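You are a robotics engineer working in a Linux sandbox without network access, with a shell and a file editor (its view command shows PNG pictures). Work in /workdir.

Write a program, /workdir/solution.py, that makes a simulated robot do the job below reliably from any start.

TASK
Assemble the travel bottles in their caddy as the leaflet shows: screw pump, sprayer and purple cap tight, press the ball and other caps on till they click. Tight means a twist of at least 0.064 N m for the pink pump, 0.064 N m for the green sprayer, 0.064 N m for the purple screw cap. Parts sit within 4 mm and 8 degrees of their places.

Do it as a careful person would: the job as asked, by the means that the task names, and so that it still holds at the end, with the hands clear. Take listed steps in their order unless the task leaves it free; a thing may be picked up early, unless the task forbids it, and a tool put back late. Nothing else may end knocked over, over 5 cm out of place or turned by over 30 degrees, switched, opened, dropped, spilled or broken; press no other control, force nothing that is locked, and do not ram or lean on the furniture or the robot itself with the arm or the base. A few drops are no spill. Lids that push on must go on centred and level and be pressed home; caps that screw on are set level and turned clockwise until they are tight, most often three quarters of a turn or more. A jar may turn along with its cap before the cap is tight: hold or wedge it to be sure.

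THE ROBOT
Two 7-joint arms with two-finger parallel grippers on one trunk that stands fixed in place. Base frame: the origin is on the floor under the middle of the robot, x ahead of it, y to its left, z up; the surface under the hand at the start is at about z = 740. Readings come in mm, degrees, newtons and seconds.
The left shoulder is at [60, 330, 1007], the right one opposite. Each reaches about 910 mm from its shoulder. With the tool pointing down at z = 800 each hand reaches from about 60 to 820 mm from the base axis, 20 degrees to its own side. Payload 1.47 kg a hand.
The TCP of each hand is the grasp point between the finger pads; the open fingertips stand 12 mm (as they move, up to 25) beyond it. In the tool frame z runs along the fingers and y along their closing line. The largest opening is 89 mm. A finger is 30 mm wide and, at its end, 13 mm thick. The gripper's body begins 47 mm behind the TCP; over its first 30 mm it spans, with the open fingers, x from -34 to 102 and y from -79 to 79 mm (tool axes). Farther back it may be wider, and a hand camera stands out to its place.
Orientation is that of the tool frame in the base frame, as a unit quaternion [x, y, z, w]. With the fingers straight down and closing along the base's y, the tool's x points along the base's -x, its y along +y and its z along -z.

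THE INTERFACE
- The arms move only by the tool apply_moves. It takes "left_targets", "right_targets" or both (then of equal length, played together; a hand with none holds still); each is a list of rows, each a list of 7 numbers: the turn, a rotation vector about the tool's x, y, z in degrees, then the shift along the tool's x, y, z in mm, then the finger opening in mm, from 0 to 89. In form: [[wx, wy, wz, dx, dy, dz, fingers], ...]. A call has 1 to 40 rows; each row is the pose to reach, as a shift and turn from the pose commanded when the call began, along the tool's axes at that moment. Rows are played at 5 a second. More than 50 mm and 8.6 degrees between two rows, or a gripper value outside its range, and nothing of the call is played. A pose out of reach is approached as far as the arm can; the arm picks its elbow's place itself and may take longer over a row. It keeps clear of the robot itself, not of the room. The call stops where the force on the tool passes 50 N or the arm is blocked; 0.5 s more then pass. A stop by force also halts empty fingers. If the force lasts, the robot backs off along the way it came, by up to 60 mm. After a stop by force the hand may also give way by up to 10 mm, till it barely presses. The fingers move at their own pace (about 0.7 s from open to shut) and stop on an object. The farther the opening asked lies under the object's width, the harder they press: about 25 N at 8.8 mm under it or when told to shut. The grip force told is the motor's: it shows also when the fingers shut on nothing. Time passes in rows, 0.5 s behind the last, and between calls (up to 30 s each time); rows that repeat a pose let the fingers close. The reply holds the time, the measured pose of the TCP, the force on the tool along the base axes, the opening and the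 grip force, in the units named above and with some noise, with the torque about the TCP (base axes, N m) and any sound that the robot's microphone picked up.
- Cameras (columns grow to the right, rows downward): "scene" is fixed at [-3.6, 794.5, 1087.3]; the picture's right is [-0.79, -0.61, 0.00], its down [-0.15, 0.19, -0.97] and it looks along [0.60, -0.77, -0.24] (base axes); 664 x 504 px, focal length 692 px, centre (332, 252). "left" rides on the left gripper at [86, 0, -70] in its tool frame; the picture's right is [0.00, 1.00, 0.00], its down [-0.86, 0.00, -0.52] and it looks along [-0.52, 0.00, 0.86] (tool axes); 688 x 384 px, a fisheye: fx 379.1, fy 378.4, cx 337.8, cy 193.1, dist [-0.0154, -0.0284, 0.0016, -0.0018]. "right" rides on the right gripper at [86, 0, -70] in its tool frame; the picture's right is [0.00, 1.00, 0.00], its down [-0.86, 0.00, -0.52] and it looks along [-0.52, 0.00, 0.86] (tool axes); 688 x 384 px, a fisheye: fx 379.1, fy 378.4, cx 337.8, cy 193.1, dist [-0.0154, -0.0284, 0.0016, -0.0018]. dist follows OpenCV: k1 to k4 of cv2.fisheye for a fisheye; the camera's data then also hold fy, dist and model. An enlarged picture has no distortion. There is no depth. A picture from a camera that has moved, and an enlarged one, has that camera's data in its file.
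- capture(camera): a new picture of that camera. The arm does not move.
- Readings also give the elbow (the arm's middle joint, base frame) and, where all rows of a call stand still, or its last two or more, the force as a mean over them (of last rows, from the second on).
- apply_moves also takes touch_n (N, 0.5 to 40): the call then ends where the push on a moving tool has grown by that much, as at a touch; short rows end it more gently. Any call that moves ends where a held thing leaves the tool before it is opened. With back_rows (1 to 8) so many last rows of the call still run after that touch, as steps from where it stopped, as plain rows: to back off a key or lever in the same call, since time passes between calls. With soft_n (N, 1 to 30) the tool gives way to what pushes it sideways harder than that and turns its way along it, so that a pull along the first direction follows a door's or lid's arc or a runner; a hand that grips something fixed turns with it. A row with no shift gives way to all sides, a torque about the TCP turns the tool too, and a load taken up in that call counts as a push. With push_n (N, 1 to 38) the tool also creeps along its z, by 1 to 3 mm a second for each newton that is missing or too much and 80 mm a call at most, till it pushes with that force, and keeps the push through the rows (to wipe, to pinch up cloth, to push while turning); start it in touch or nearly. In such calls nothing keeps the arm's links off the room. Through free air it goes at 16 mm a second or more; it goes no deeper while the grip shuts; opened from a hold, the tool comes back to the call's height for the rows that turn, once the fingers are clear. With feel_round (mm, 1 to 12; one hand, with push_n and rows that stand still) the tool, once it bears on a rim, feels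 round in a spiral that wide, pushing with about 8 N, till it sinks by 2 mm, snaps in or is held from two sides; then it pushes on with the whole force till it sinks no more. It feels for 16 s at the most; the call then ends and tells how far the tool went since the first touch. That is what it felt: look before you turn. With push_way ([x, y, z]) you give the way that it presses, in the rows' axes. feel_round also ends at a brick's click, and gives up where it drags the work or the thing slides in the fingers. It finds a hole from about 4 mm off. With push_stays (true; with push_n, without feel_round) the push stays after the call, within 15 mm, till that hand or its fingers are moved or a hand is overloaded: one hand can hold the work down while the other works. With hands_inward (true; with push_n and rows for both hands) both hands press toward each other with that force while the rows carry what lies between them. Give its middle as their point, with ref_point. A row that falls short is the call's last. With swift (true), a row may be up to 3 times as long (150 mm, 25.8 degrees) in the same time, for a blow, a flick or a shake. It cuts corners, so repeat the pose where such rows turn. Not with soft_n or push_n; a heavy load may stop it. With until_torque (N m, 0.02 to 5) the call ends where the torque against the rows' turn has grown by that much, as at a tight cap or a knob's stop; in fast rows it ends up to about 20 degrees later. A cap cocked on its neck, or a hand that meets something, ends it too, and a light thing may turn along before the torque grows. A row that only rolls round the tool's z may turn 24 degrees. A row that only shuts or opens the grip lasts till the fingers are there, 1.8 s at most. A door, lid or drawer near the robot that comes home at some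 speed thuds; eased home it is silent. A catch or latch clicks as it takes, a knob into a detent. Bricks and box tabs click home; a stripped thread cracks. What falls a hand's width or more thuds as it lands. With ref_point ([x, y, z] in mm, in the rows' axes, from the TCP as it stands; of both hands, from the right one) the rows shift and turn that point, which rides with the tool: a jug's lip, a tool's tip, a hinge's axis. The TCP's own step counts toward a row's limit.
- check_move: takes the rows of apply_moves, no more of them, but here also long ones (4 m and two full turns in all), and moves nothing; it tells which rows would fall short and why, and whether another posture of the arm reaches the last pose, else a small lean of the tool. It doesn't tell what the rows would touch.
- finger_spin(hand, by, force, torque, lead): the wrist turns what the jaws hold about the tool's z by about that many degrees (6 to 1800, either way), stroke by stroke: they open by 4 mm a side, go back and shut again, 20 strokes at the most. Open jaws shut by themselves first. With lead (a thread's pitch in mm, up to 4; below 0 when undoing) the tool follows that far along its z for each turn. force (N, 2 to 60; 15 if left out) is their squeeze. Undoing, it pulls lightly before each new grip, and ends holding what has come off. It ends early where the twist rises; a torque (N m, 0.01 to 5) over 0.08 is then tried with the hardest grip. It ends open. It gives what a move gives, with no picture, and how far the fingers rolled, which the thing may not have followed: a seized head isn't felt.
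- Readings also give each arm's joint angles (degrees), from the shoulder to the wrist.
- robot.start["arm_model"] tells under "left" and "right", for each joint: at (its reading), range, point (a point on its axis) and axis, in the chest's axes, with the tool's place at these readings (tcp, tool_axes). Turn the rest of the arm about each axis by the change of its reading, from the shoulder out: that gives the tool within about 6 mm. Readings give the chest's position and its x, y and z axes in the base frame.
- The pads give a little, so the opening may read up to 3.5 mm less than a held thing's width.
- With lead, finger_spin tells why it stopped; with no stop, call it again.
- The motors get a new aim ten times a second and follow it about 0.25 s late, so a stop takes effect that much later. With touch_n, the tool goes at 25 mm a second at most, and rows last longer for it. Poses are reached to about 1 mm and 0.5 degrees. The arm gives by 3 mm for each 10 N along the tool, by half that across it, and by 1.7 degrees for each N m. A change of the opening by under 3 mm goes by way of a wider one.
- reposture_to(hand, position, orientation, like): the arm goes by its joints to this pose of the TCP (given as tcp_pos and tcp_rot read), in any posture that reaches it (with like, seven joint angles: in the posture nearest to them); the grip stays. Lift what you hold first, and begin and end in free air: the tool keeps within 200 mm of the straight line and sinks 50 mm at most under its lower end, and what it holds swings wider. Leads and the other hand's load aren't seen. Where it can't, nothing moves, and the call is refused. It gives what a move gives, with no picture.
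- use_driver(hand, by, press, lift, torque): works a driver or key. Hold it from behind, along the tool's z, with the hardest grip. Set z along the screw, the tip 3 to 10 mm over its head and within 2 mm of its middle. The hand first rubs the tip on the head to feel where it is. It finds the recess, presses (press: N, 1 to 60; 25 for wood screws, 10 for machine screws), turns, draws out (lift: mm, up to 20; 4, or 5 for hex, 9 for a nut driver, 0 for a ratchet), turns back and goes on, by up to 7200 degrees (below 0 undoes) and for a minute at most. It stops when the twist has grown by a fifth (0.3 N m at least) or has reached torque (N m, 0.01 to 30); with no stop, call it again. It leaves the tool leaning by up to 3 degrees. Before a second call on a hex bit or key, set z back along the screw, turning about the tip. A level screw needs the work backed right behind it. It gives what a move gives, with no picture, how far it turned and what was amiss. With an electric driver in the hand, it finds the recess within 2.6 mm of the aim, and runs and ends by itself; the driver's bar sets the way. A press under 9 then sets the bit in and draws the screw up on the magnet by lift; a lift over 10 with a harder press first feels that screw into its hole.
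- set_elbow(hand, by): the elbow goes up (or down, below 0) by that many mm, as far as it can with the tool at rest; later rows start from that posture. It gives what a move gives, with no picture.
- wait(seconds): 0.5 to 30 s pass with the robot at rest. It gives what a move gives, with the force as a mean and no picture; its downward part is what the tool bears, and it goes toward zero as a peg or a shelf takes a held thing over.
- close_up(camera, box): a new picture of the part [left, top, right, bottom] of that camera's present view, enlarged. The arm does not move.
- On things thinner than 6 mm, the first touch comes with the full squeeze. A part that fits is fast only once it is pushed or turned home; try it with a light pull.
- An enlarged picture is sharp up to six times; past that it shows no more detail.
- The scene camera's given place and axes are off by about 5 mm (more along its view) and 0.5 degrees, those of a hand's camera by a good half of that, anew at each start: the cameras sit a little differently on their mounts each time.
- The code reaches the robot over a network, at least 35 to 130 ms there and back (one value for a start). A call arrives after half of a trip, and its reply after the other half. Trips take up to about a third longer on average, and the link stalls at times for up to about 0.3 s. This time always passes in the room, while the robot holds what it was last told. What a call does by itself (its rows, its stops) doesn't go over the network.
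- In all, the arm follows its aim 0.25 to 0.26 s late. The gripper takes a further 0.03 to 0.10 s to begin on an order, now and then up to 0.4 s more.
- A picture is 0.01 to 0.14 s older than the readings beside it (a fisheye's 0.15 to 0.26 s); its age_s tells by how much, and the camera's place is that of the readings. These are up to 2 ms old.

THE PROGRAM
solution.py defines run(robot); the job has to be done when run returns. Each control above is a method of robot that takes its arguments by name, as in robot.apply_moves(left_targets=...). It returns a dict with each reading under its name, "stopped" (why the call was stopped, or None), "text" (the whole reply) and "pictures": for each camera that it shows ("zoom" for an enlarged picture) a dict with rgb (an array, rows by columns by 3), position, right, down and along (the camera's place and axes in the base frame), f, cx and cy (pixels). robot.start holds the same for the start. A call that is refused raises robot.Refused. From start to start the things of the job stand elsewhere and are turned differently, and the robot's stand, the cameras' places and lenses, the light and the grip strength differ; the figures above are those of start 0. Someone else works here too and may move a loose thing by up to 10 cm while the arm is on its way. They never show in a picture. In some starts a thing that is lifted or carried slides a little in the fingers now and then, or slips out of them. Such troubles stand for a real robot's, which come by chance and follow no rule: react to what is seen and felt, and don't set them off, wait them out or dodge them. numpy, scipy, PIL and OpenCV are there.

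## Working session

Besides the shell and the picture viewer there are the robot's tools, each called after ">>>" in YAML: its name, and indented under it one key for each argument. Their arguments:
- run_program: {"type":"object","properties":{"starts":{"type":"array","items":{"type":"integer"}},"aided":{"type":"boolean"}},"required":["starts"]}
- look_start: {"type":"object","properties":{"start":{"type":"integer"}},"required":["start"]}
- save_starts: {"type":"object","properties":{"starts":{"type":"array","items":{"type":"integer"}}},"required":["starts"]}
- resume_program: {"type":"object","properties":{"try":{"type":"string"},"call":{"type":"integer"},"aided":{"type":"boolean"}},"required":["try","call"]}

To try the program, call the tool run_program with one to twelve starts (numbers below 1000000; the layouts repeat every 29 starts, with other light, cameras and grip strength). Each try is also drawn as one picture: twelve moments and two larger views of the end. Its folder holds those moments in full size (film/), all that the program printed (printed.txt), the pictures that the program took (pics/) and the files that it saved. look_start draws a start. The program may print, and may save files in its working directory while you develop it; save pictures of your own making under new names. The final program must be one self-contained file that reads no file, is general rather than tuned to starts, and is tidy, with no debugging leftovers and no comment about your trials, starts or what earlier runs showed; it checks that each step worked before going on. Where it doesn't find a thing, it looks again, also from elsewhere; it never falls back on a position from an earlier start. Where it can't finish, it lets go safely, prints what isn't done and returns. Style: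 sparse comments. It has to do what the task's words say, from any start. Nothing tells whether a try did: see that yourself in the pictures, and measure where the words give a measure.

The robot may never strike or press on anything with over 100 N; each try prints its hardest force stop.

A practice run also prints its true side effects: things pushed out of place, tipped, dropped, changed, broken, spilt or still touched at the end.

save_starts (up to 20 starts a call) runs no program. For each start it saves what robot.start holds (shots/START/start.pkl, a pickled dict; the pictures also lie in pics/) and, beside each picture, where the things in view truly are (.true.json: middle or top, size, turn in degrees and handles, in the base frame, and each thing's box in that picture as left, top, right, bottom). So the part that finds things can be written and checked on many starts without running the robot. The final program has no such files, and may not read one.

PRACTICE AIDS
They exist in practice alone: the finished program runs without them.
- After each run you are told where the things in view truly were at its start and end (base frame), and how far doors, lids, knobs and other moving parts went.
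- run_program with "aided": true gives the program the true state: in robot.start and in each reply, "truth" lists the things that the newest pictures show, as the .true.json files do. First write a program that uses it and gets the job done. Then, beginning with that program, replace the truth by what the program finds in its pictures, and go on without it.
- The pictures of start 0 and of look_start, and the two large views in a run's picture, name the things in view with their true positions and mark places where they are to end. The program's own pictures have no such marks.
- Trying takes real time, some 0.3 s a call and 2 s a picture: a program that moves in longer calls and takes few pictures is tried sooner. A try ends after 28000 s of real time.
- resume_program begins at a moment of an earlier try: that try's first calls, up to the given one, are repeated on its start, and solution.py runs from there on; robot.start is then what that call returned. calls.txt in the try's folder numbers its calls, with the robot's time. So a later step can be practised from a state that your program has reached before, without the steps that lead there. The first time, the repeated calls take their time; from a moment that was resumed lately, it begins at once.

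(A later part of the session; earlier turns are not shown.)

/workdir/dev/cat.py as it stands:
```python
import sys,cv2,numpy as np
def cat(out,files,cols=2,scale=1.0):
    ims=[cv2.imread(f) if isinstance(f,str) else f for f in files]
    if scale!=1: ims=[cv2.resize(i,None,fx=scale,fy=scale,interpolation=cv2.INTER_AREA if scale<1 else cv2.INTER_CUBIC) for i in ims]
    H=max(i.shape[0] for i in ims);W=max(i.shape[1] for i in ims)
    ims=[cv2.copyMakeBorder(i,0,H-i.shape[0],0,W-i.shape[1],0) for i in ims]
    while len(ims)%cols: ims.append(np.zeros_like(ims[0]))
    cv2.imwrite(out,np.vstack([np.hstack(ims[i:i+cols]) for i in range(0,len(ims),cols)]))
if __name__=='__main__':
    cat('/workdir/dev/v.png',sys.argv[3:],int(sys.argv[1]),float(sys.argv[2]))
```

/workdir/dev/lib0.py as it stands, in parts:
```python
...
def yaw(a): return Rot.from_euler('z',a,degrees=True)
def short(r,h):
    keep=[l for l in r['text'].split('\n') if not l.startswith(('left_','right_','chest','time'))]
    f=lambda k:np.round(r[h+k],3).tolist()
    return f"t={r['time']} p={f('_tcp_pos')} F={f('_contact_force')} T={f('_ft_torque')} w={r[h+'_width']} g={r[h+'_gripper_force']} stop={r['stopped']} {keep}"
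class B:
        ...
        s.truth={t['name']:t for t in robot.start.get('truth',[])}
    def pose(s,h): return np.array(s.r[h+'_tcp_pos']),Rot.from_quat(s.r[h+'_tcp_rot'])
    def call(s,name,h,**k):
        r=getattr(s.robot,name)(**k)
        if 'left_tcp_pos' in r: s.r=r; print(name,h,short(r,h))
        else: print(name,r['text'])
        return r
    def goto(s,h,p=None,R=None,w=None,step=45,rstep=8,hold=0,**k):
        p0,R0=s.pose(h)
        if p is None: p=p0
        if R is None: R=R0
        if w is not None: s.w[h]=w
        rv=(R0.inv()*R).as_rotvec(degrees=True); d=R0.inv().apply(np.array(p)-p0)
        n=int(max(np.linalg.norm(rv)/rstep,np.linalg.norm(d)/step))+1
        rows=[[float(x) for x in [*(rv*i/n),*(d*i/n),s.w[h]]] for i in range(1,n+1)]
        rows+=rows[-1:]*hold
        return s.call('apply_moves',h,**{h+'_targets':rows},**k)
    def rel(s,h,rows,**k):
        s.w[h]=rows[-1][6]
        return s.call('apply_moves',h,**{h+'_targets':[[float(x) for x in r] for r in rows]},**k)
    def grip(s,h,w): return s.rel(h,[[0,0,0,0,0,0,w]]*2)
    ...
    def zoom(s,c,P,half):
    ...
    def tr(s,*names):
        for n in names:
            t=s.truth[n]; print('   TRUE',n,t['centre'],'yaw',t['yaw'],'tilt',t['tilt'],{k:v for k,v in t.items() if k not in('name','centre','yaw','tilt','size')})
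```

```bash
cd /workdir; cat $(ls -d runs/* | tail -1)/printed.txt
```

```text
big [401.1 173.9 947.7] err [-1.6  0.6  1.2] [0.11 0.23 0.  ] [0.01, -0.02, 0.02] 1.6 1.36
zero [401.1 173.9 947.7] err [-1.7  0.4  1.3] [0. 0. 0.] [0.0, -0.01, -0.02] 2.5 0.65
zero [401.1 173.9 947.7] err [-1.6  0.4  1.3] [0. 0. 0.] [0.01, 0.0, -0.03] 3.3 0.81
zero5 [401.1 173.9 947.7] err [-1.6  0.4  1.3] [0. 0. 0.] [-0.02, 0.01, -0.04] 4.9 1.42
x.3 [400.8 173.9 947.7] err [-0.8  0.3  0.9] [0. 0. 0.] [-0.01, 0.01, -0.02] 5.7 0.78
x.3 [400.5 173.9 947.7] err [-0.8  0.3 -0.3] [0. 0. 0.] [0.01, -0.04, 0.0] 6.6 1.17
x.3 [400.2 173.9 947.7] err [-0.4  0.3 -0.2] [0. 0. 0.] [-0.03, -0.01, 0.0] 7.4 0.71
x.3 [399.9 173.9 947.7] err [-0.1  0.3 -0.2] [0. 0. 0.] [0.0, -0.03, -0.03] 8.2 0.68
x-1 [400.9 173.9 947.7] err [-0.9  1.1  1. ] [0. 0. 0.] [-0.01, 0.0, -0.02] 9.1 0.67
x-1 [401.9 173.9 947.7] err [-0.9  1.   1.2] [0. 0. 0.] [0.01, -0.01, 0.0] 9.9 0.8
x-1 [402.9 173.9 947.7] err [-0.1  1.5  1.1] [0. 0. 0.] [-0.01, 0.0, 0.05] 10.8 0.86
x-1 hold [403.9 173.9 947.7] err [-0.3  0.2  1.1] [0. 0. 0.] [0.0, 0.03, -0.01] 12.2 0.84
x-1 hold [404.9 173.9 947.7] err [-0.4 -0.1  0.9] [0. 0. 0.] [0.0, 0.02, 0.0] 13.6 1.57
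x-1 hold [405.9 173.9 947.7] err [-1.3  1.   0. ] [0. 0. 0.] [0.0, -0.04, -0.01] 15.0 1.2
z3 [405.9 173.9 944.7] err [0.2 0.6 0.6] [0. 0. 0.] [0.02, 0.0, 0.0] 15.9 0.91
z3 [405.9 173.9 941.7] err [0.1 0.4 0. ] [0.   0.11 0.  ] [-0.01, -0.06, 0.01] 16.7 0.89
z3 [405.9 173.9 938.7] err [0.4 0.3 0.1] [0. 0. 0.] [0.0, 0.0, 0.03] 17.5 0.78
z10 [405.9 173.9 928.7] err [-0.1 -0.5 -0.9] [0.11 0.   0.  ] [-0.02, 0.02, 0.02] 19.1 2.05
z10 [405.9 173.9 918.7] err [-0.2 -0.4 -0.4] [0.   0.11 0.  ] [-0.03, -0.02, 0.03] 20.8 1.54
z10 [405.9 173.9 908.7] err [-0.7  0.2  0.4] [0. 0. 0.] [0.01, -0.01, 0.01] 22.4 1.49
z10touch [405.9 173.9 898.7] err [0.3 0.9 0.5] [0.   0.11 0.  ] [0.02, 0.01, -0.02] 24.0 1.5
z10touch [405.9 173.9 888.7] err [-0.1  0.7 -1.1] [0.11 0.   0.  ] [-0.02, 0.0, 0.0] 25.6 2.2
z10touch [405.9 173.9 878.7] err [ 0.1  0.7 -0.9] [0.11 0.11 0.  ] [-0.02, 0.03, 0.0] 27.2 1.29
up40 [405.9 173.9 918.7] err [-0.3  0.7 -0.2] [ 0.   -0.11  0.  ] [-0.01, 0.02, 0.0] 28.1 0.66
up40 [405.9 173.9 958.7] err [0.  0.3 0.1] [0. 0. 0.] [-0.03, 0.0, -0.02] 28.9 0.75
up40 [405.9 173.9 998.7] err [-1.1  0.3 -1.2] [ 0.   -0.11  0.  ] [0.04, 0.01, 0.02] 29.8 0.82
zero [405.9 173.9 998.7] err [ 0.   0.2 -1. ] [0. 0. 0.] [-0.01, -0.03, 0.02] 30.6 1.32
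zero [405.9 173.9 998.7] err [-0.1  0.2 -1. ] [0. 0. 0.] [-0.02, -0.02, 0.01] 31.4 0.8
zero [405.9 173.9 998.7] err [-0.1  0.2 -1. ] [0. 0. 0.] [0.0, -0.02, -0.01] 32.2 0.8
rot [405.9 173.9 998.7] err [ 0.   0.1 -1. ] [0.   0.   0.15] [0.01, -0.04, -0.02] 33.0 0.75
rot [405.9 173.9 998.7] err [ 0.1  0.2 -0.9] [-0.04  0.11  0.13] [0.01, 0.03, 0.0] 33.9 0.62
rot [405.9 173.9 998.7] err [ 0.1  0.1 -0.8] [0.   0.   0.26] [0.0, 0.02, 0.02] 34.7 0.58
rot [405.9 173.9 998.7] err [0.2 0.3 0.3] [ 0.    0.   -0.02] [0.01, 0.02, -0.01] 35.6 0.59
rot [405.9 173.9 998.7] err [0.2 0.3 0.3] [0.   0.   0.15] [-0.01, 0.03, -0.01] 36.4 1.1
rot [405.9 173.9 998.7] err [0.1 0.2 0.3] [ 0.    0.   -0.03] [-0.02, -0.01, -0.03] 37.2 0.86
[406.1, 174.1, 999.1] [0.02, -0.01, 0.0] [-0.2, 0.2, -0.8]
[406.1, 174.1, 999.1] [-0.03, 0.02, 0.0] [-0.1, -0.6, 0.1]
[406.1, 174.2, 999.1] [0.0, -0.05, -0.05] [-0.5, 0.3, 0.5]
[406.1, 174.2, 999.0] [0.0, 0.02, -0.03] [-0.1, -0.9, 0.8]
2.561495780944824 2.3580729961395264
1.8652980327606201 1.8364546298980713
1.7629265785217285 1.6578822135925293
```

```bash
cd /workdir; python3 - <<'E'
s=open('dev/lib0.py').read()
s=s.replace("""if not l.startswith(('left_','right_','chest','time'))]""","""if not l.startswith(('left_','right_','chest','time','left joints','right joints','stopped in'))]""")
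s=s.replace("stop={r['stopped']}","stop={str(r['stopped'])[:110]}")
s=s.replace("""    def pose(s,h): return""","""        s.c={h:s.meas(h) for h in('left','right')}
    def pose(s,h): return s.c[h]
    def meas(s,h): return""")
s=s.replace("""        if 'left_tcp_pos' in r: s.r=r; print(name,h,short(r,h))
""","""        if 'left_tcp_pos' in r:
            s.r=r; print(name[:5],h[0],short(r,h))
            p,R=s.c[h]; m,M=s.meas(h)
            if name=='apply_moves':
                a=k[h+'_targets'][-1]; p=p+R.apply(a[3:6]); R=R*Rot.from_rotvec(a[:3],degrees=True)
            F=np.array(r[h+'_contact_force']); z=M.apply([0,0,1])
            if np.linalg.norm(F)>3: m=m-0.15*F-0.15*(F@z)*z
            e=m-p
            if name!='wait':
                p=p+np.where(abs(e)>1.5,e,0.2*e)
                if (M*R.inv()).magnitude()>0.012: R=M
            s.c[h]=(p,R)
""")
open('dev/lib0.py','w').write(s)
E
cat > solution.py <<'E'
import sys; sys.path.insert(0,'/workdir/dev')
from lib0 import *
def run(robot):
    b=B(robot); T=b.truth; h='left'
    C=np.array([506,4,790.])
    b.zoom('scene',[520,0,790],130)
    P=np.array(T['white roller ball']['centre']); R=yaw(88)*D
    b.goto(h,[*P[:2],900],R,w=35); b.goto(h,[*P[:2],791.5]); b.grip(h,0)
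    b.goto(h,[*P[:2],900]); b.zoom('scene',[*P[:2],875],35); b.zoom('left',[*P[:2],880],30)
    Q=np.array(T['purple travel bottle']['centre'])
    b.goto(h,[*Q[:2],900]); b.goto(h,[*Q[:2],866]); b.zoom('scene',[*Q[:2],835],35)
    b.goto(h,[*Q[:2],850],step=2,touch_n=3); b.zoom('scene',[*Q[:2],835],35)
    for i in range(7): b.rel(h,[[0,0,0,0,0,1.5,0]]*3)
    b.zoom('scene',[*Q[:2],835],35); b.tr('white roller ball','purple travel bottle')
    b.rel(h,[[0,0,0,0,0,-3,0]]*3)
    b.grip(h,35); b.goto(h,[*Q[:2],900]); b.zoom('scene',[*Q[:2],835],35); b.tr('white roller ball','purple travel bottle')
    P=np.array(T['purple screw cap']['centre'])
    b.goto(h,[*P[:2],900],w=45); b.goto(h,[*P[:2],783]); b.grip(h,0); b.goto(h,[*P[:2],900])
    b.goto(h,[*Q[:2],900]); b.goto(h,[*Q[:2],866]); b.goto(h,[*Q[:2],845],step=2,touch_n=3); b.zoom('scene',[*Q[:2],835],45)
    b.tr('purple screw cap','purple travel bottle')
E
```

```text
(no output)
```

>>> resume_program:
  try: "006_start4"
  call: 54
  aided: true

```text
start 4: the program ran to its end; ended at 107 s after 33 calls; force stops 0; side effects: lid purple is still touched; picture: runs/008_start4/film.png
truly, at the start (base frame, mm): white bottle caddy middle [508.0, 2.0, 762.0], turned -85.0 degrees; pink travel bottle middle [562.0, 248.0, 786.0], turned 48.0 degrees; green travel bottle middle [647.0, 289.0, 786.0], turned -43.0 degrees; purple travel bottle middle [695.0, 196.0, 778.0], turned 27.0 degrees; pink pump middle [388.0, 119.0, 761.0], turned -175.0 degrees; pink bottle cap middle [637.0, 135.0, 762.0], turned 126.0 degrees; green sprayer middle [425.0, 38.0, 761.0], turned -129.0 degrees; green bottle cap middle [381.0, -94.0, 761.0], turned -118.0 degrees; white roller ball middle [597.0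, -17.0, 769.0], turned -92.0 degrees; purple screw cap middle [418.0, -32.0, 763.0], turned 164.0 degrees; wooden pump rack middle [595.0, -92.0, 780.0], turned -92.0 degrees; blue felt board middle [515.0, 71.0, 744.0], turned -92.0 degrees
truly, at the end (base frame, mm): white bottle caddy middle [505.0, 1.0, 762.0], turned -85.0 degrees; pink travel bottle middle [499.0, 61.0, 790.0], turned 49.0 degrees; green travel bottle middle [505.0, 2.0, 790.0], turned -40.0 degrees; purple travel bottle middle [510.0, -56.0, 791.0], turned 25.0 degrees; pink pump middle [391.0, 120.0, 762.0], turned -176.0 degrees; pink bottle cap middle [637.0, 135.0, 762.0], turned 126.0 degrees; green sprayer middle [420.0, 38.0, 766.0], turned -124.0 degrees; green bottle cap middle [381.0, -94.0, 761.0], turned -118.0 degrees; white roller ball middle [510.0, -53.0, 833.0], turned -94.0 degrees; purple screw cap middle [510.0, -52.0, 839.0], turned 165.0 degrees; wooden pump rack middle [594.0, -92.0, 780.0], turned -92.0 degrees; blue felt board middle [515.0, 71.0, 744.0], turned -92.0 degrees; folded lilac t-shirt middle [569.0, -434.0, 769.0], turned -89.0 degrees; folded lilac t-shirt middle [586.0, -429.0, 749.0], turned -91.0 degrees; travel bottle leaflet middle [867.0, 54.0, 873.0], turned -80.0 degrees
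4, -56.7, 854.0] F=[-0.2, 2.3, 6.0] T=[0.05, 0.04, 0.0] w=15.3 g=27.0 stop=None []
apply l t=88.5 p=[512.1, -56.8, 853.9] F=[-0.6, 0.7, 8.8] T=[0.03, 0.06, 0.0] w=15.3 g=26.7 stop=None []
apply l t=89.7 p=[512.5, -56.8, 853.8] F=[-1.0, 0.2, 10.4] T=[0.03, 0.08, 0.01] w=15.3 g=27.0 stop=None []
apply l t=91.0 p=[512.5, -56.7, 853.8] F=[-1.0, 0.8, 11.8] T=[0.01, 0.01, -0.03] w=15.3 g=27.1 stop=None []
apply l t=92.2 p=[513.5, -57.4, 853.6] F=[-2.9, 2.2, 14.3] T=[0.05, 0.05, 0.0] w=15.3 g=26.7 stop=None []
zoom scene [349, 290, 401, 343] 9.51 times; it has an f, cx and cy of its own
   TRUE white roller ball [513.0, -58.0, 831.0] yaw -92.0 tilt 1 {'foot_top_z': [821.0, 842.0]}
   TRUE purple travel bottle [513.0, -57.0, 790.0] yaw 26.0 tilt 1 {'foot_top_z': [751.0, 828.0]}
apply l t=93.5 p=[513.3, -57.3, 853.7] F=[-1.0, 0.7, 11.1] T=[0.01, 0.02, 0.01] w=15.3 g=26.6 stop=None []
apply l t=96.3 p=[512.9, -57.1, 852.6] F=[-0.1, 0.0, 0.6] T=[0.02, 0.01, 0.01] w=35.1 g=0.1 stop=None []
apply l t=97.5 p=[508.5, -53.2, 893.6] F=[0.9, -0.1, 0.6] T=[-0.01, 0.01, 0.02] w=35.1 g=0.1 stop=None []
zoom scene [349, 290, 401, 343] 9.51 times; it has an f, cx and cy of its own
   TRUE white roller ball [513.0, -57.0, 832.0] yaw -92.0 tilt 0 {'foot_top_z': [821.0, 842.0]}
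   TRUE purple travel bottle [513.0, -57.0, 790.0] yaw 26.0 tilt 0 {'foot_top_z': [752.0, 828.0]}
apply l t=99.1 p=[418.3, -32.8, 901.4] F=[0.1, -0.3, -0.2] T=[0.0, 0.02, 0.0] w=44.7 g=0.0 stop=None []
apply l t=100.3 p=[418.7, -33.6, 783.2] F=[0.0, 0.0, -0.2] T=[0.05, 0.02, 0.01] w=44.7 g=0.0 stop=None []
apply l t=101.7 p=[418.2, -33.3, 783.0] F=[1.0, 1.3, -0.2] T=[-0.01, -0.01, 0.0] w=24.7 g=26.7 stop=None []
apply l t=102.9 p=[417.4, -32.4, 898.1] F=[-0.5, 0.5, -1.1] T=[0.0, -0.01, 0.01] w=24.7 g=26.9 stop=None []
apply l t=104.2 p=[512.6, -55.6, 902.2] F=[0.3, 0.5, 0.3] T=[0.06, -0.02, 0.0] w=24.7 g=27.3 stop=None []
apply l t=105.2 p=[508.3, -54.2, 865.8] F=[-0.2, -0.7, -1.2] T=[0.04, -0.02, 0.02] w=24.1 g=26.6 stop=None []
apply l t=107.1 p=[510.0, -53.3, 857.4] F=[-0.2, 0.3, -0.1] T=[-0.03, -0.04, 0.04] w=24.7 g=26.8 stop=stopped in row 7 (left hand): the force on the tool changed by as much as was asked; the commanded pose now li []
zoom scene [341, 283, 408, 350] 7.52 times; it has an f, cx and cy of its own
   TRUE purple screw cap [510.0, -52.0, 839.0] yaw 165.0 tilt 5 {'foot_top_z': [822.0, 856.0]}
   TRUE purple travel bottle [510.0, -56.0, 791.0] yaw 25.0 tilt 5 {'foot_top_z': [751.0, 831.0]}
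```

```bash
cd /workdir; d=$(ls -d runs/* | tail -1); cut -c1-250 $d/printed.txt; tail -3 $d/calls.txt; python3 dev/cat.py 4 0.6 $(ls $d/pics/*zoom.png | tail -7)
```

```text
zoom scene [277, 237, 455, 415] 2.83 times; it has an f, cx and cy of its own
apply l t=72.8 p=[597.5, -16.8, 902.4] F=[0.0, -0.3, -0.6] T=[-0.01, 0.02, 0.02] w=35.4 g=0.0 stop=None []
apply l t=74.2 p=[596.1, -16.2, 791.9] F=[-0.3, 0.6, -0.7] T=[0.02, -0.03, 0.01] w=35.4 g=0.0 stop=None []
apply l t=76.2 p=[596.3, -16.4, 792.2] F=[-0.1, -0.3, 2.2] T=[0.03, 0.03, -0.02] w=15.3 g=26.3 stop=None []
apply l t=77.6 p=[596.9, -17.0, 900.7] F=[-0.4, -0.1, -0.2] T=[-0.01, 0.0, 0.01] w=15.3 g=26.5 stop=None []
zoom scene [399, 245, 448, 295] 10.08 times; it has an f, cx and cy of its own
zoom left [246, 183, 429, 366] 3.39 times; it has an f, cx and cy of its own
apply l t=79.2 p=[512.1, -53.9, 899.9] F=[-0.1, 0.2, -0.1] T=[-0.01, -0.05, -0.03] w=15.3 g=26.9 stop=None []
apply l t=80.8 p=[511.7, -55.4, 866.8] F=[0.0, 0.1, -0.4] T=[0.01, 0.0, 0.0] w=15.3 g=26.9 stop=None []
zoom scene [349, 290, 401, 343] 9.51 times; it has an f, cx and cy of its own
apply l t=83.4 p=[511.3, -56.2, 854.4] F=[-0.8, 0.7, -0.6] T=[0.01, 0.01, -0.02] w=15.3 g=26.8 stop=stopped in row 9 (left hand): the force on the tool changed by as much as was asked; the commanded pose now li ['heard: snap']
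zoom scene [349, 290, 401, 343] 9.51 times; it has an f, cx and cy of its own
apply l t=84.7 p=[510.9, -56.0, 854.4] F=[0.3, 0.9, 3.1] T=[-0.02, 0.02, 0.0] w=15.3 g=26.7 stop=None []
apply l t=85.9 p=[511.7, -56.4, 854.1] F=[-0.3, 0.5, 6.2] T=[0.05, 0.07, -0.01] w=15.3 g=26.4 stop=None []
apply l t=87.3 p=[512.4, -56.7, 854.0] F=[-0.2, 2.3, 6.0] T=[0.05, 0.04, 0.0] w=15.3 g=27.0 stop=None []
apply l t=88.5 p=[512.1, -56.8, 853.9] F=[-0.6, 0.7, 8.8] T=[0.03, 0.06, 0.0] w=15.3 g=26.7 stop=None []
apply l t=89.7 p=[512.5, -56.8, 853.8] F=[-1.0, 0.2, 10.4] T=[0.03, 0.08, 0.01] w=15.3 g=27.0 stop=None []
apply l t=91.0 p=[512.5, -56.7, 853.8] F=[-1.0, 0.8, 11.8] T=[0.01, 0.01, -0.03] w=15.3 g=27.1 stop=None []
apply l t=92.2 p=[513.5, -57.4, 853.6] F=[-2.9, 2.2, 14.3] T=[0.05, 0.05, 0.0] w=15.3 g=26.7 stop=None []
zoom scene [349, 290, 401, 343] 9.51 times; it has an f, cx and cy of its own
   TRUE white roller ball [513.0, -58.0, 831.0] yaw -92.0 tilt 1 {'foot_top_z': [821.0, 842.0]}
   TRUE purple travel bottle [513.0, -57.0, 790.0] yaw 26.0 tilt 1 {'foot_top_z': [751.0, 828.0]}
apply l t=93.5 p=[513.3, -57.3, 853.7] F=[-1.0, 0.7, 11.1] T=[0.01, 0.02, 0.01] w=15.3 g=26.6 stop=None []
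apply l t=96.3 p=[512.9, -57.1, 852.6] F=[-0.1, 0.0, 0.6] T=[0.02, 0.01, 0.01] w=35.1 g=0.1 stop=None []
apply l t=97.5 p=[508.5, -53.2, 893.6] F=[0.9, -0.1, 0.6] T=[-0.01, 0.01, 0.02] w=35.1 g=0.1 stop=None []
zoom scene [349, 290, 401, 343] 9.51 times; it has an f, cx and cy of its own
   TRUE white roller ball [513.0, -57.0, 832.0] yaw -92.0 tilt 0 {'foot_top_z': [821.0, 842.0]}
   TRUE purple travel bottle [513.0, -57.0, 790.0] yaw 26.0 tilt 0 {'foot_top_z': [752.0, 828.0]}
apply l t=99.1 p=[418.3, -32.8, 901.4] F=[0.1, -0.3, -0.2] T=[0.0, 0.02, 0.0] w=44.7 g=0.0 stop=None []
apply l t=100.3 p=[418.7, -33.6, 783.2] F=[0.0, 0.0, -0.2] T=[0.05, 0.02, 0.01] w=44.7 g=0.0 stop=None []
apply l t=101.7 p=[418.2, -33.3, 783.0] F=[1.0, 1.3, -0.2] T=[-0.01, -0.01, 0.0] w=24.7 g=26.7 stop=None []
apply l t=102.9 p=[417.4, -32.4, 898.1] F=[-0.5, 0.5, -1.1] T=[0.0, -0.01, 0.01] w=24.7 g=26.9 stop=None []
apply l t=104.2 p=[512.6, -55.6, 902.2] F=[0.3, 0.5, 0.3] T=[0.06, -0.02, 0.0] w=24.7 g=27.3 stop=None []
apply l t=105.2 p=[508.3, -54.2, 865.8] F=[-0.2, -0.7, -1.2] T=[0.04, -0.02, 0.02] w=24.1 g=26.6 stop=None []
apply l t=107.1 p=[510.0, -53.3, 857.4] F=[-0.2, 0.3, -0.1] T=[-0.03, -0.04, 0.04] w=24.7 g=26.8 stop=stopped in row 7 (left hand): the force on the tool changed by as much as was asked; the commanded pose now li []
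zoom scene [341, 283, 408, 350] 7.52 times; it has an f, cx and cy of its own
   TRUE purple screw cap [510.0, -52.0, 839.0] yaw 165.0 tilt 5 {'foot_top_z': [822.0, 856.0]}
   TRUE purple travel bottle [510.0, -56.0, 791.0] yaw 25.0 tilt 5 {'foot_top_z': [751.0, 831.0]}
85 105.2 s apply_moves
86 107.1 s apply_moves
87 107.2 s close_up
```

View /workdir/dev/v.png

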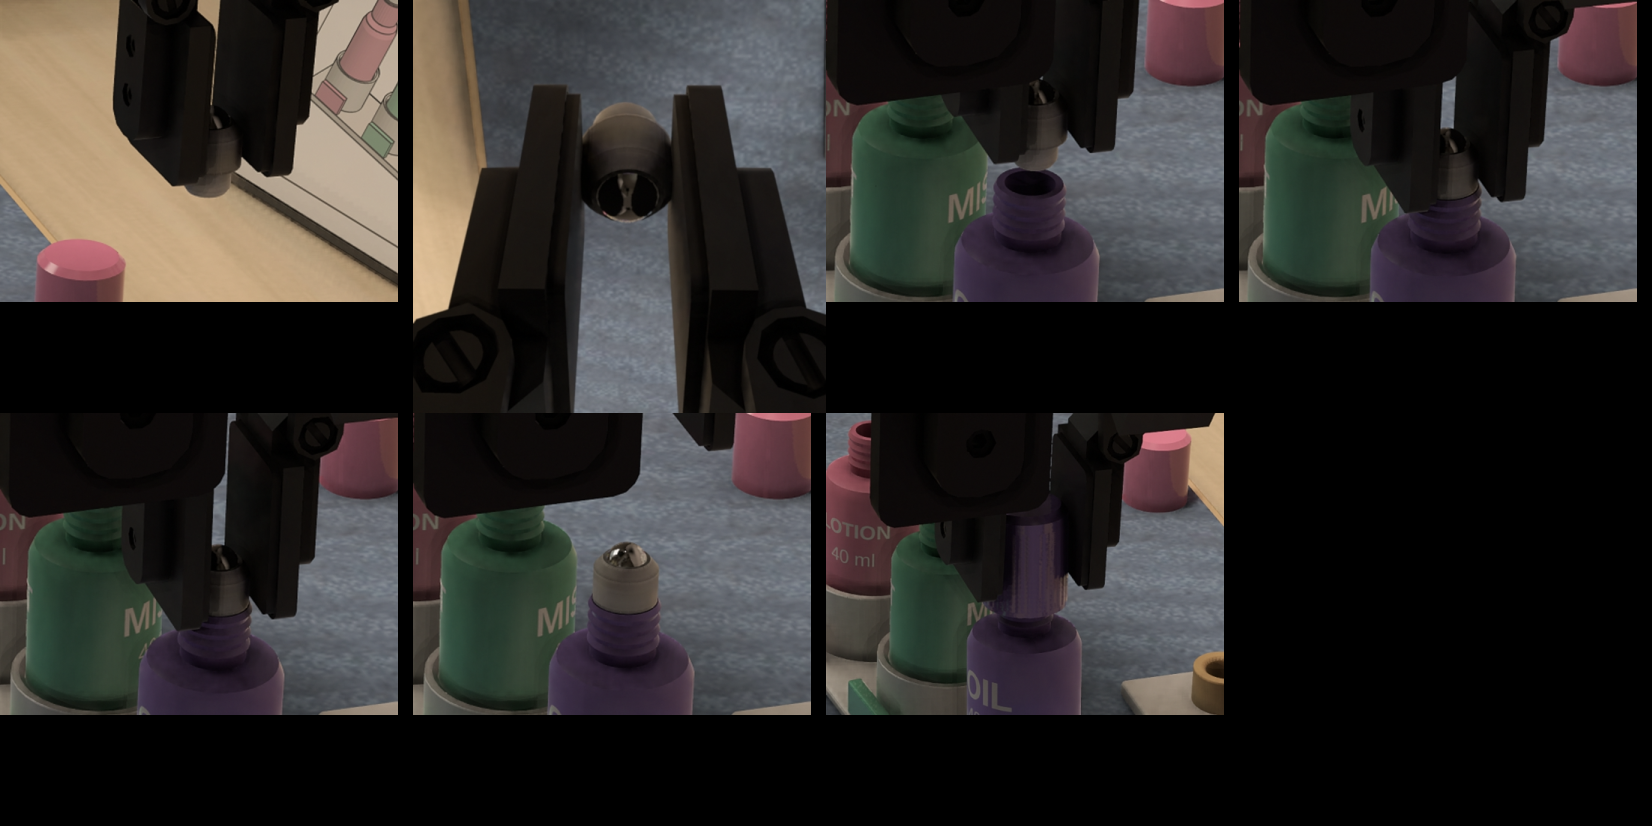

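```bash
cd /workdir; python3 - <<'E'
s=open('dev/lib0.py').read()
a=s.index("            F=np.array(r[h+'_contact_force']); z"); e=s.index("            s.c[h]=(p,R)\n")
s=s[:a]+"""            print('      err',np.round(m-p,1),np.round((M*R.inv()).as_rotvec(degrees=True),1),'j7',r[h+'_joint angles'][6])
            if r['stopped'] or 'push_n' in k or name not in('apply_moves','wait'):
                F=np.array(r[h+'_contact_force']); z=M.apply([0,0,1])
                p=m-(0.3*(F@z)*z if np.linalg.norm(F)>3 else 0); R=M
"""+s[e:]
open('dev/lib0.py','w').write(s)
E
cat > solution.py <<'E'
import sys; sys.path.insert(0,'/workdir/dev')
from lib0 import *
def run(robot):
    b=B(robot); T=b.truth; h='left'; b.w[h]=0
    Q=np.array([513,-57,835.])
    def see():
        b.zoom('scene',Q-[0,0,20],55); b.tr('purple screw cap','purple travel bottle','white bottle caddy')
    b.goto(h,[*Q[:2],882]); b.goto(h,[*Q[:2],881],hold=2)
    b.rel(h,[[0]*7]*10,push_n=6); see()
    for i in range(3):
        b.rel(h,[[0,0,6*k,0,0,0,0] for k in range(1,11)]+[[0,0,60,0,0,0,0]]*3,push_n=8); see()
    b.call('finger_spin',h,hand=h,by=360,force=25,torque=0.08,lead=3); see()
    b.call('finger_spin',h,hand=h,by=360,force=25,torque=0.08,lead=3); see()
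E
```

```text
(no output)
```

>>> resume_program:
  try: "008_start4"
  call: 84
  aided: true

```text
start 4: the program ran to its end; ended at 185 s after 15 calls; force stops 0; side effects: none; picture: runs/009_start4/film.png
truly, at the start (base frame, mm): white bottle caddy middle [508.0, 2.0, 762.0], turned -85.0 degrees; pink travel bottle middle [562.0, 248.0, 786.0], turned 48.0 degrees; green travel bottle middle [647.0, 289.0, 786.0], turned -43.0 degrees; purple travel bottle middle [695.0, 196.0, 778.0], turned 27.0 degrees; pink pump middle [388.0, 119.0, 761.0], turned -175.0 degrees; pink bottle cap middle [637.0, 135.0, 762.0], turned 126.0 degrees; green sprayer middle [425.0, 38.0, 761.0], turned -129.0 degrees; green bottle cap middle [381.0, -94.0, 761.0], turned -118.0 degrees; white roller ball middle [597.0, -17.0, 769.0], turned -92.0 degrees; purple screw cap middle [418.0, -32.0, 763.0], turned 164.0 degrees; wooden pump rack middle [595.0, -92.0, 780.0], turned -92.0 degrees; blue felt board middle [515.0, 71.0, 744.0], turned -92.0 degrees
truly, at the end (base frame, mm): white bottle caddy middle [506.0, 2.0, 762.0], turned -85.0 degrees; pink travel bottle middle [500.0, 62.0, 790.0], turned 49.0 degrees; green travel bottle middle [506.0, 3.0, 790.0], turned -40.0 degrees; purple travel bottle middle [511.0, -57.0, 790.0], turned -118.0 degrees; pink pump middle [391.0, 120.0, 762.0], turned -176.0 degrees; pink bottle cap middle [637.0, 135.0, 762.0], turned 126.0 degrees; green sprayer middle [420.0, 38.0, 766.0], turned -124.0 degrees; green bottle cap middle [381.0, -94.0, 761.0], turned -118.0 degrees; white roller ball middle [511.0, -57.0, 832.0], turned 124.0 degrees; purple screw cap middle [511.0, -57.0, 835.0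], turned 2.0 degrees; wooden pump rack middle [594.0, -92.0, 780.0], turned -92.0 degrees; blue felt board middle [516.0, 71.0, 744.0], turned -92.0 degrees; folded lilac t-shirt middle [569.0, -434.0, 769.0], turned -89.0 degrees; folded lilac t-shirt middle [586.0, -429.0, 749.0], turned -91.0 degrees; travel bottle leaflet middle [867.0, 54.0, 873.0], turned -80.0 degrees
tle [513.0, -56.0, 790.0] yaw 25.0 tilt 0 {'foot_top_z': [752.0, 828.0]}
   TRUE white bottle caddy [506.0, 4.0, 762.0] yaw -84.0 tilt 0 {'foot_top_z': [748.0, 776.0]}
apply l t=115.0 p=[511.9, -56.0, 855.4] F=[-0.5, 1.2, 7.1] T=[0.08, 0.02, 0.01] w=24.7 g=26.7 stop=None []
      err [-0.1  0.8  2.1] [-0.1 -0.4  0.3] j7 -162.0
zoom scene [336, 289, 417, 371] 6.15 times; it has an f, cx and cy of its own
   TRUE purple screw cap [513.0, -57.0, 837.0] yaw 44.0 tilt 0 {'foot_top_z': [821.0, 852.0]}
   TRUE purple travel bottle [513.0, -56.0, 790.0] yaw 25.0 tilt 0 {'foot_top_z': [752.0, 828.0]}
   TRUE white bottle caddy [506.0, 4.0, 762.0] yaw -84.0 tilt 0 {'foot_top_z': [748.0, 776.0]}
apply l t=117.4 p=[510.9, -56.8, 855.1] F=[-0.9, 0.0, 5.9] T=[-0.03, 0.05, -0.01] w=24.7 g=27.0 stop=None ['left hand out of reach, approached as far as the arm can: row 8 (row 8: joint 7 at its end (1 is at the shoulder); short by 0.0 mm and 6.0 degrees)']
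      err [-1.  -0.8  1.8] [-0.4  0.2 17.2] j7 -176.6
zoom scene [336, 289, 417, 371] 6.15 times; it has an f, cx and cy of its own
   TRUE purple screw cap [511.0, -58.0, 836.0] yaw 1.0 tilt 0 {'foot_top_z': [821.0, 852.0]}
   TRUE purple travel bottle [511.0, -58.0, 790.0] yaw 22.0 tilt 0 {'foot_top_z': [752.0, 828.0]}
   TRUE white bottle caddy [505.0, 3.0, 762.0] yaw -84.0 tilt 0 {'foot_top_z': [748.0, 776.0]}
finge l t=155.5 p=[510.8, -59.6, 853.0] F=[0.0, -0.4, -0.6] T=[0.0, 0.01, -0.01] w=37.4 g=0.0 stop=None ['fingers rolled: 360.0', 'strokes: 4']
      err [-0.1 -2.8 -0.3] [  -0.7   -0.4 -179.9] j7 -11.6
zoom scene [336, 289, 417, 371] 6.15 times; it has an f, cx and cy of its own
   TRUE purple screw cap [510.0, -58.0, 836.0] yaw 2.0 tilt 0 {'foot_top_z': [820.0, 851.0]}
   TRUE purple travel bottle [510.0, -58.0, 790.0] yaw 102.0 tilt 0 {'foot_top_z': [752.0, 828.0]}
   TRUE white bottle caddy [504.0, 1.0, 762.0] yaw -86.0 tilt 0 {'foot_top_z': [748.0, 776.0]}
finge l t=184.3 p=[511.1, -58.1, 852.0] F=[0.1, 0.7, -0.5] T=[-0.01, 0.02, 0.0] w=37.4 g=0.1 stop=None ['fingers rolled: 360.0', 'strokes: 4']
      err [ 0.3  1.5 -1. ] [ 0.  -0.2 -0.5] j7 -19.2
zoom scene [336, 289, 417, 371] 6.15 times; it has an f, cx and cy of its own
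   TRUE purple screw cap [511.0, -57.0, 835.0] yaw 2.0 tilt 0 {'foot_top_z': [819.0, 850.0]}
   TRUE purple travel bottle [511.0, -57.0, 790.0] yaw -118.0 tilt 0 {'foot_top_z': [752.0, 828.0]}
   TRUE white bottle caddy [506.0, 2.0, 762.0] yaw -85.0 tilt 0 {'foot_top_z': [748.0, 776.0]}
```

```bash
cd /workdir; d=$(ls -d runs/* | tail -1); grep -v "^zoom" $d/printed.txt | cut -c1-350 | head -32; tail -3 $d/calls.txt; python3 dev/cat.py 3 0.6 $(ls $d/pics/*zoom.png | tail -6)
```

```text
apply l t=104.4 p=[512.2, -56.7, 884.2] F=[0.0, -0.4, -0.3] T=[-0.01, 0.02, 0.02] w=24.7 g=27.3 stop=None []
      err [-0.8  0.3  2.2] [-0.1 -0.2  0.2] j7 -51.9
apply l t=105.6 p=[511.5, -55.2, 881.7] F=[0.6, -0.2, 0.4] T=[0.01, 0.0, -0.03] w=24.7 g=26.9 stop=None []
      err [-1.5  1.8  0.7] [ 0.1 -0.1  0.2] j7 -52.0
apply l t=108.2 p=[511.8, -55.8, 856.6] F=[0.3, 0.7, 2.7] T=[0.02, 0.03, -0.02] w=24.7 g=26.9 stop=None []
      err [ -1.2   1.2 -24.4] [ 0.1 -0.1  0.2] j7 -51.9
   TRUE purple screw cap [512.0, -55.0, 838.0] yaw 163.0 tilt 0 {'foot_top_z': [822.0, 853.0]}
   TRUE purple travel bottle [512.0, -55.0, 790.0] yaw 27.0 tilt 0 {'foot_top_z': [752.0, 828.0]}
   TRUE white bottle caddy [506.0, 4.0, 762.0] yaw -84.0 tilt 0 {'foot_top_z': [748.0, 776.0]}
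apply l t=111.7 p=[512.0, -56.8, 855.8] F=[-2.3, 1.7, 8.2] T=[0.12, 0.12, 0.01] w=24.7 g=27.2 stop=None []
      err [ 0.2 -1.  -0.8] [ 0.4  0.1 -0.1] j7 -107.1
   TRUE purple screw cap [513.0, -56.0, 837.0] yaw 103.0 tilt 0 {'foot_top_z': [822.0, 853.0]}
   TRUE purple travel bottle [513.0, -56.0, 790.0] yaw 25.0 tilt 0 {'foot_top_z': [752.0, 828.0]}
   TRUE white bottle caddy [506.0, 4.0, 762.0] yaw -84.0 tilt 0 {'foot_top_z': [748.0, 776.0]}
apply l t=115.0 p=[511.9, -56.0, 855.4] F=[-0.5, 1.2, 7.1] T=[0.08, 0.02, 0.01] w=24.7 g=26.7 stop=None []
      err [-0.1  0.8  2.1] [-0.1 -0.4  0.3] j7 -162.0
   TRUE purple screw cap [513.0, -57.0, 837.0] yaw 44.0 tilt 0 {'foot_top_z': [821.0, 852.0]}
   TRUE purple travel bottle [513.0, -56.0, 790.0] yaw 25.0 tilt 0 {'foot_top_z': [752.0, 828.0]}
   TRUE white bottle caddy [506.0, 4.0, 762.0] yaw -84.0 tilt 0 {'foot_top_z': [748.0, 776.0]}
apply l t=117.4 p=[510.9, -56.8, 855.1] F=[-0.9, 0.0, 5.9] T=[-0.03, 0.05, -0.01] w=24.7 g=27.0 stop=None ['left hand out of reach, approached as far as the arm can: row 8 (row 8: joint 7 at its end (1 is at the shoulder); short by 0.0 mm and 6.0 degrees)']
      err [-1.  -0.8  1.8] [-0.4  0.2 17.2] j7 -176.6
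   TRUE purple screw cap [511.0, -58.0, 836.0] yaw 1.0 tilt 0 {'foot_top_z': [821.0, 852.0]}
   TRUE purple travel bottle [511.0, -58.0, 790.0] yaw 22.0 tilt 0 {'foot_top_z': [752.0, 828.0]}
   TRUE white bottle caddy [505.0, 3.0, 762.0] yaw -84.0 tilt 0 {'foot_top_z': [748.0, 776.0]}
finge l t=155.5 p=[510.8, -59.6, 853.0] F=[0.0, -0.4, -0.6] T=[0.0, 0.01, -0.01] w=37.4 g=0.0 stop=None ['fingers rolled: 360.0', 'strokes: 4']
      err [-0.1 -2.8 -0.3] [  -0.7   -0.4 -179.9] j7 -11.6
   TRUE purple screw cap [510.0, -58.0, 836.0] yaw 2.0 tilt 0 {'foot_top_z': [820.0, 851.0]}
   TRUE purple travel bottle [510.0, -58.0, 790.0] yaw 102.0 tilt 0 {'foot_top_z': [752.0, 828.0]}
   TRUE white bottle caddy [504.0, 1.0, 762.0] yaw -86.0 tilt 0 {'foot_top_z': [748.0, 776.0]}
finge l t=184.3 p=[511.1, -58.1, 852.0] F=[0.1, 0.7, -0.5] T=[-0.01, 0.02, 0.0] w=37.4 g=0.1 stop=None ['fingers rolled: 360.0', 'strokes: 4']
      err [ 0.3  1.5 -1. ] [ 0.  -0.2 -0.5] j7 -19.2
   TRUE purple screw cap [511.0, -57.0, 835.0] yaw 2.0 tilt 0 {'foot_top_z': [819.0, 850.0]}
97 155.6 s close_up
98 184.3 s finger_spin
99 184.4 s close_up
```

```bash
cd /workdir; cat > solution.py <<'E'
import sys; sys.path.insert(0,'/workdir/dev')
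from lib0 import *
def run(robot):
    b=B(robot); T=b.truth; h='left'; b.w[h]=37
    Q=np.array([511,-57,835.])
    def see():
        b.zoom('scene',Q-[0,0,20],55); c,o,d=[T[n] for n in('purple screw cap','purple travel bottle','white bottle caddy')]
        print('   >>> cap',c['foot_top_z'],c['yaw'],'bottle',o['yaw'],'rel',(c['yaw']-o['yaw'])%360,'caddy',d['centre'],d['yaw'])
    print(robot.wait(seconds=1)['text'])
    for push in (10,20,30,30):
        j=b.r[h+'_joint angles'][6]; back=min(100-j,240); n=int(back/22)+1
        b.rel(h,[[0,0,-back*k/n,0,0,0,37] for k in range(1,n+1)])
        b.goto(h,[511,-57,853]); b.grip(h,0)
        b.rel(h,[[0]*7]*12,push_n=push); see()
        for i in range(3):
            r=b.rel(h,[[0,0,4*k,0,0,0,0] for k in range(1,16)]+[[0,0,60,0,0,0,0]]*3,push_n=push,until_torque=0.07); see()
            if r['stopped']: print(r['text']); break
        b.rel(h,[[0,0,0,0,0,-push*.5,0]]*2)
        b.grip(h,37)
E
```

```text
(no output)
```

>>> resume_program:
  try: "009_start4"
  call: 98
  aided: true

```text
start 4: the program ran to its end; ended at 250 s after 46 calls; force stops 0; side effects: none; picture: runs/010_start4/film.png
truly, at the start (base frame, mm): white bottle caddy middle [508.0, 2.0, 762.0], turned -85.0 degrees; pink travel bottle middle [562.0, 248.0, 786.0], turned 48.0 degrees; green travel bottle middle [647.0, 289.0, 786.0], turned -43.0 degrees; purple travel bottle middle [695.0, 196.0, 778.0], turned 27.0 degrees; pink pump middle [388.0, 119.0, 761.0], turned -175.0 degrees; pink bottle cap middle [637.0, 135.0, 762.0], turned 126.0 degrees; green sprayer middle [425.0, 38.0, 761.0], turned -129.0 degrees; green bottle cap middle [381.0, -94.0, 761.0], turned -118.0 degrees; white roller ball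 middle [597.0, -17.0, 769.0], turned -92.0 degrees; purple screw cap middle [418.0, -32.0, 763.0], turned 164.0 degrees; wooden pump rack middle [595.0, -92.0, 780.0], turned -92.0 degrees; blue felt board middle [515.0, 71.0, 744.0], turned -92.0 degrees
truly, at the end (base frame, mm): white bottle caddy middle [508.0, -2.0, 762.0], turned -84.0 degrees; pink travel bottle middle [502.0, 57.0, 790.0], turned 50.0 degrees; green travel bottle middle [508.0, -2.0, 790.0], turned -40.0 degrees; purple travel bottle middle [515.0, -62.0, 790.0], turned -144.0 degrees; pink pump middle [391.0, 120.0, 762.0], turned -177.0 degrees; pink bottle cap middle [637.0, 135.0, 762.0], turned 126.0 degrees; green sprayer middle [420.0, 37.0, 766.0], turned -124.0 degrees; green bottle cap middle [382.0, -94.0, 761.0], turned -118.0 degrees; white roller ball middle [515.0, -62.0, 832.0], turned 97.0 degrees; purple screw cap middle [515.0, -62.0, 832.0], turned 3.0 degrees; wooden pump rack middle [594.0, -92.0, 780.0], turned -92.0 degrees; blue felt board middle [516.0, 71.0, 744.0], turned -92.0 degrees; folded lilac t-shirt middle [569.0, -434.0, 769.0], turned -89.0 degrees; folded lilac t-shirt middle [586.0, -429.0, 749.0], turned -91.0 degrees; travel bottle leaflet middle [867.0, 54.0, 873.0], turned -80.0 degrees
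 w=37.7 g=0.0 stop=None []
      err [ 0.5 -1.1 -1.6] [-0.2 -0.1 -0. ] j7 85.8
apply l t=241.9 p=[513.7, -60.7, 852.6] F=[-0.3, 0.3, 0.2] T=[0.02, 0.01, -0.01] w=37.7 g=0.0 stop=None []
      err [-0.3 -1.6 -1. ] [-0.2 -0.1  0.1] j7 99.1
apply l t=242.8 p=[510.8, -57.5, 851.7] F=[0.2, -0.7, -0.7] T=[-0.01, -0.03, 0.01] w=37.7 g=0.1 stop=None []
      err [-0.2 -0.5 -1.3] [-0.1 -0.  -0.2] j7 99.0
apply l t=244.0 p=[511.0, -57.5, 852.1] F=[1.0, -0.2, 0.5] T=[0.0, -0.01, -0.02] w=24.9 g=26.9 stop=None []
      err [ 0.  -0.5 -0.9] [-0.1 -0.  -0.2] j7 99.0
apply l t=247.0 p=[514.0, -60.8, 838.1] F=[-5.6, 5.4, 29.7] T=[0.28, 0.5, 0.05] w=24.9 g=26.5 stop=None []
      err [  3.   -3.8 -14.9] [-0.5 -0.2 -0.2] j7 98.9
zoom scene [334, 290, 416, 371] 6.22 times; it has an f, cx and cy of its own
   >>> cap [816.0, 847.0] 4.0 bottle -145.0 rel 149.0 caddy [507.0, -1.0, 762.0] -85.0
apply l t=248.1 p=[514.6, -60.5, 838.1] F=[-2.0, 1.5, 2.4] T=[0.1, 0.1, -0.02] w=24.9 g=27.1 stop=stopped in row 2 (left hand): the torque grew by the amount asked; the commanded pose is now the measured one []
      err [0.5 0.3 8.9] [-0.4  0.4 59.3] j7 98.1
zoom scene [334, 290, 416, 371] 6.22 times; it has an f, cx and cy of its own
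   >>> cap [816.0, 848.0] 3.0 bottle -144.0 rel 147.0 caddy [507.0, -1.0, 762.0] -84.0
time: 248.1
left_tcp_pos: [514.6, -60.5, 838.1]
left_tcp_rot: [0.886, 0.464, 0.001, 0.004]
left_contact_force: [-2.0, 1.5, 2.4]
left_ft_torque: [0.1, 0.1, -0.02]
left_width: 24.9
left_gripper_force: 27.1
left_joint angles: [36.2, 32.2, 5.3, 94.6, -3.5, 52.8, 98.1]
left_elbow: [219.2, 207.6, 1224.4]
right_tcp_pos: [399.0, -250.4, 1002.0]
right_tcp_rot: [0.0, 1.0, 0.0, 0.0]
right_contact_force: [0.1, -0.2, 0.4]
right_ft_torque: [-0.02, 0.01, 0.01]
right_width: 88.8
right_gripper_force: 0.0
right_joint angles: [36.9, -26.8, -20.1, 135.1, -9.5, 70.5, -158.0]
right_elbow: [0.6, -397.4, 1293.0]
left joints allow a turn about the tool's z of: [300.0, -110.0]
chest position: [0.1, -0.1, 1007.0]
chest axes: [[1.0, 0.0, 0.0], [0.0, 1.0, 0.0], [0.0, 0.0, 1.0]]
stopped in row 2 (left hand): the torque grew by the amount asked; the commanded pose is now the measured one
apply l t=249.2 p=[514.3, -61.2, 852.5] F=[0.0, -0.2, 0.3] T=[0.01, -0.05, 0.0] w=24.9 g=26.6 stop=None []
      err [-0.2 -0.8  0.1] [-0.3 -0.3 -0.1] j7 98.1
apply l t=250.4 p=[514.4, -61.1, 852.6] F=[-0.7, 0.4, -0.9] T=[-0.02, 0.0, -0.02] w=37.3 g=0.0 stop=None []
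      err [-0.1 -0.7  0.2] [-0.3 -0.3 -0.1] j7 98.1
```

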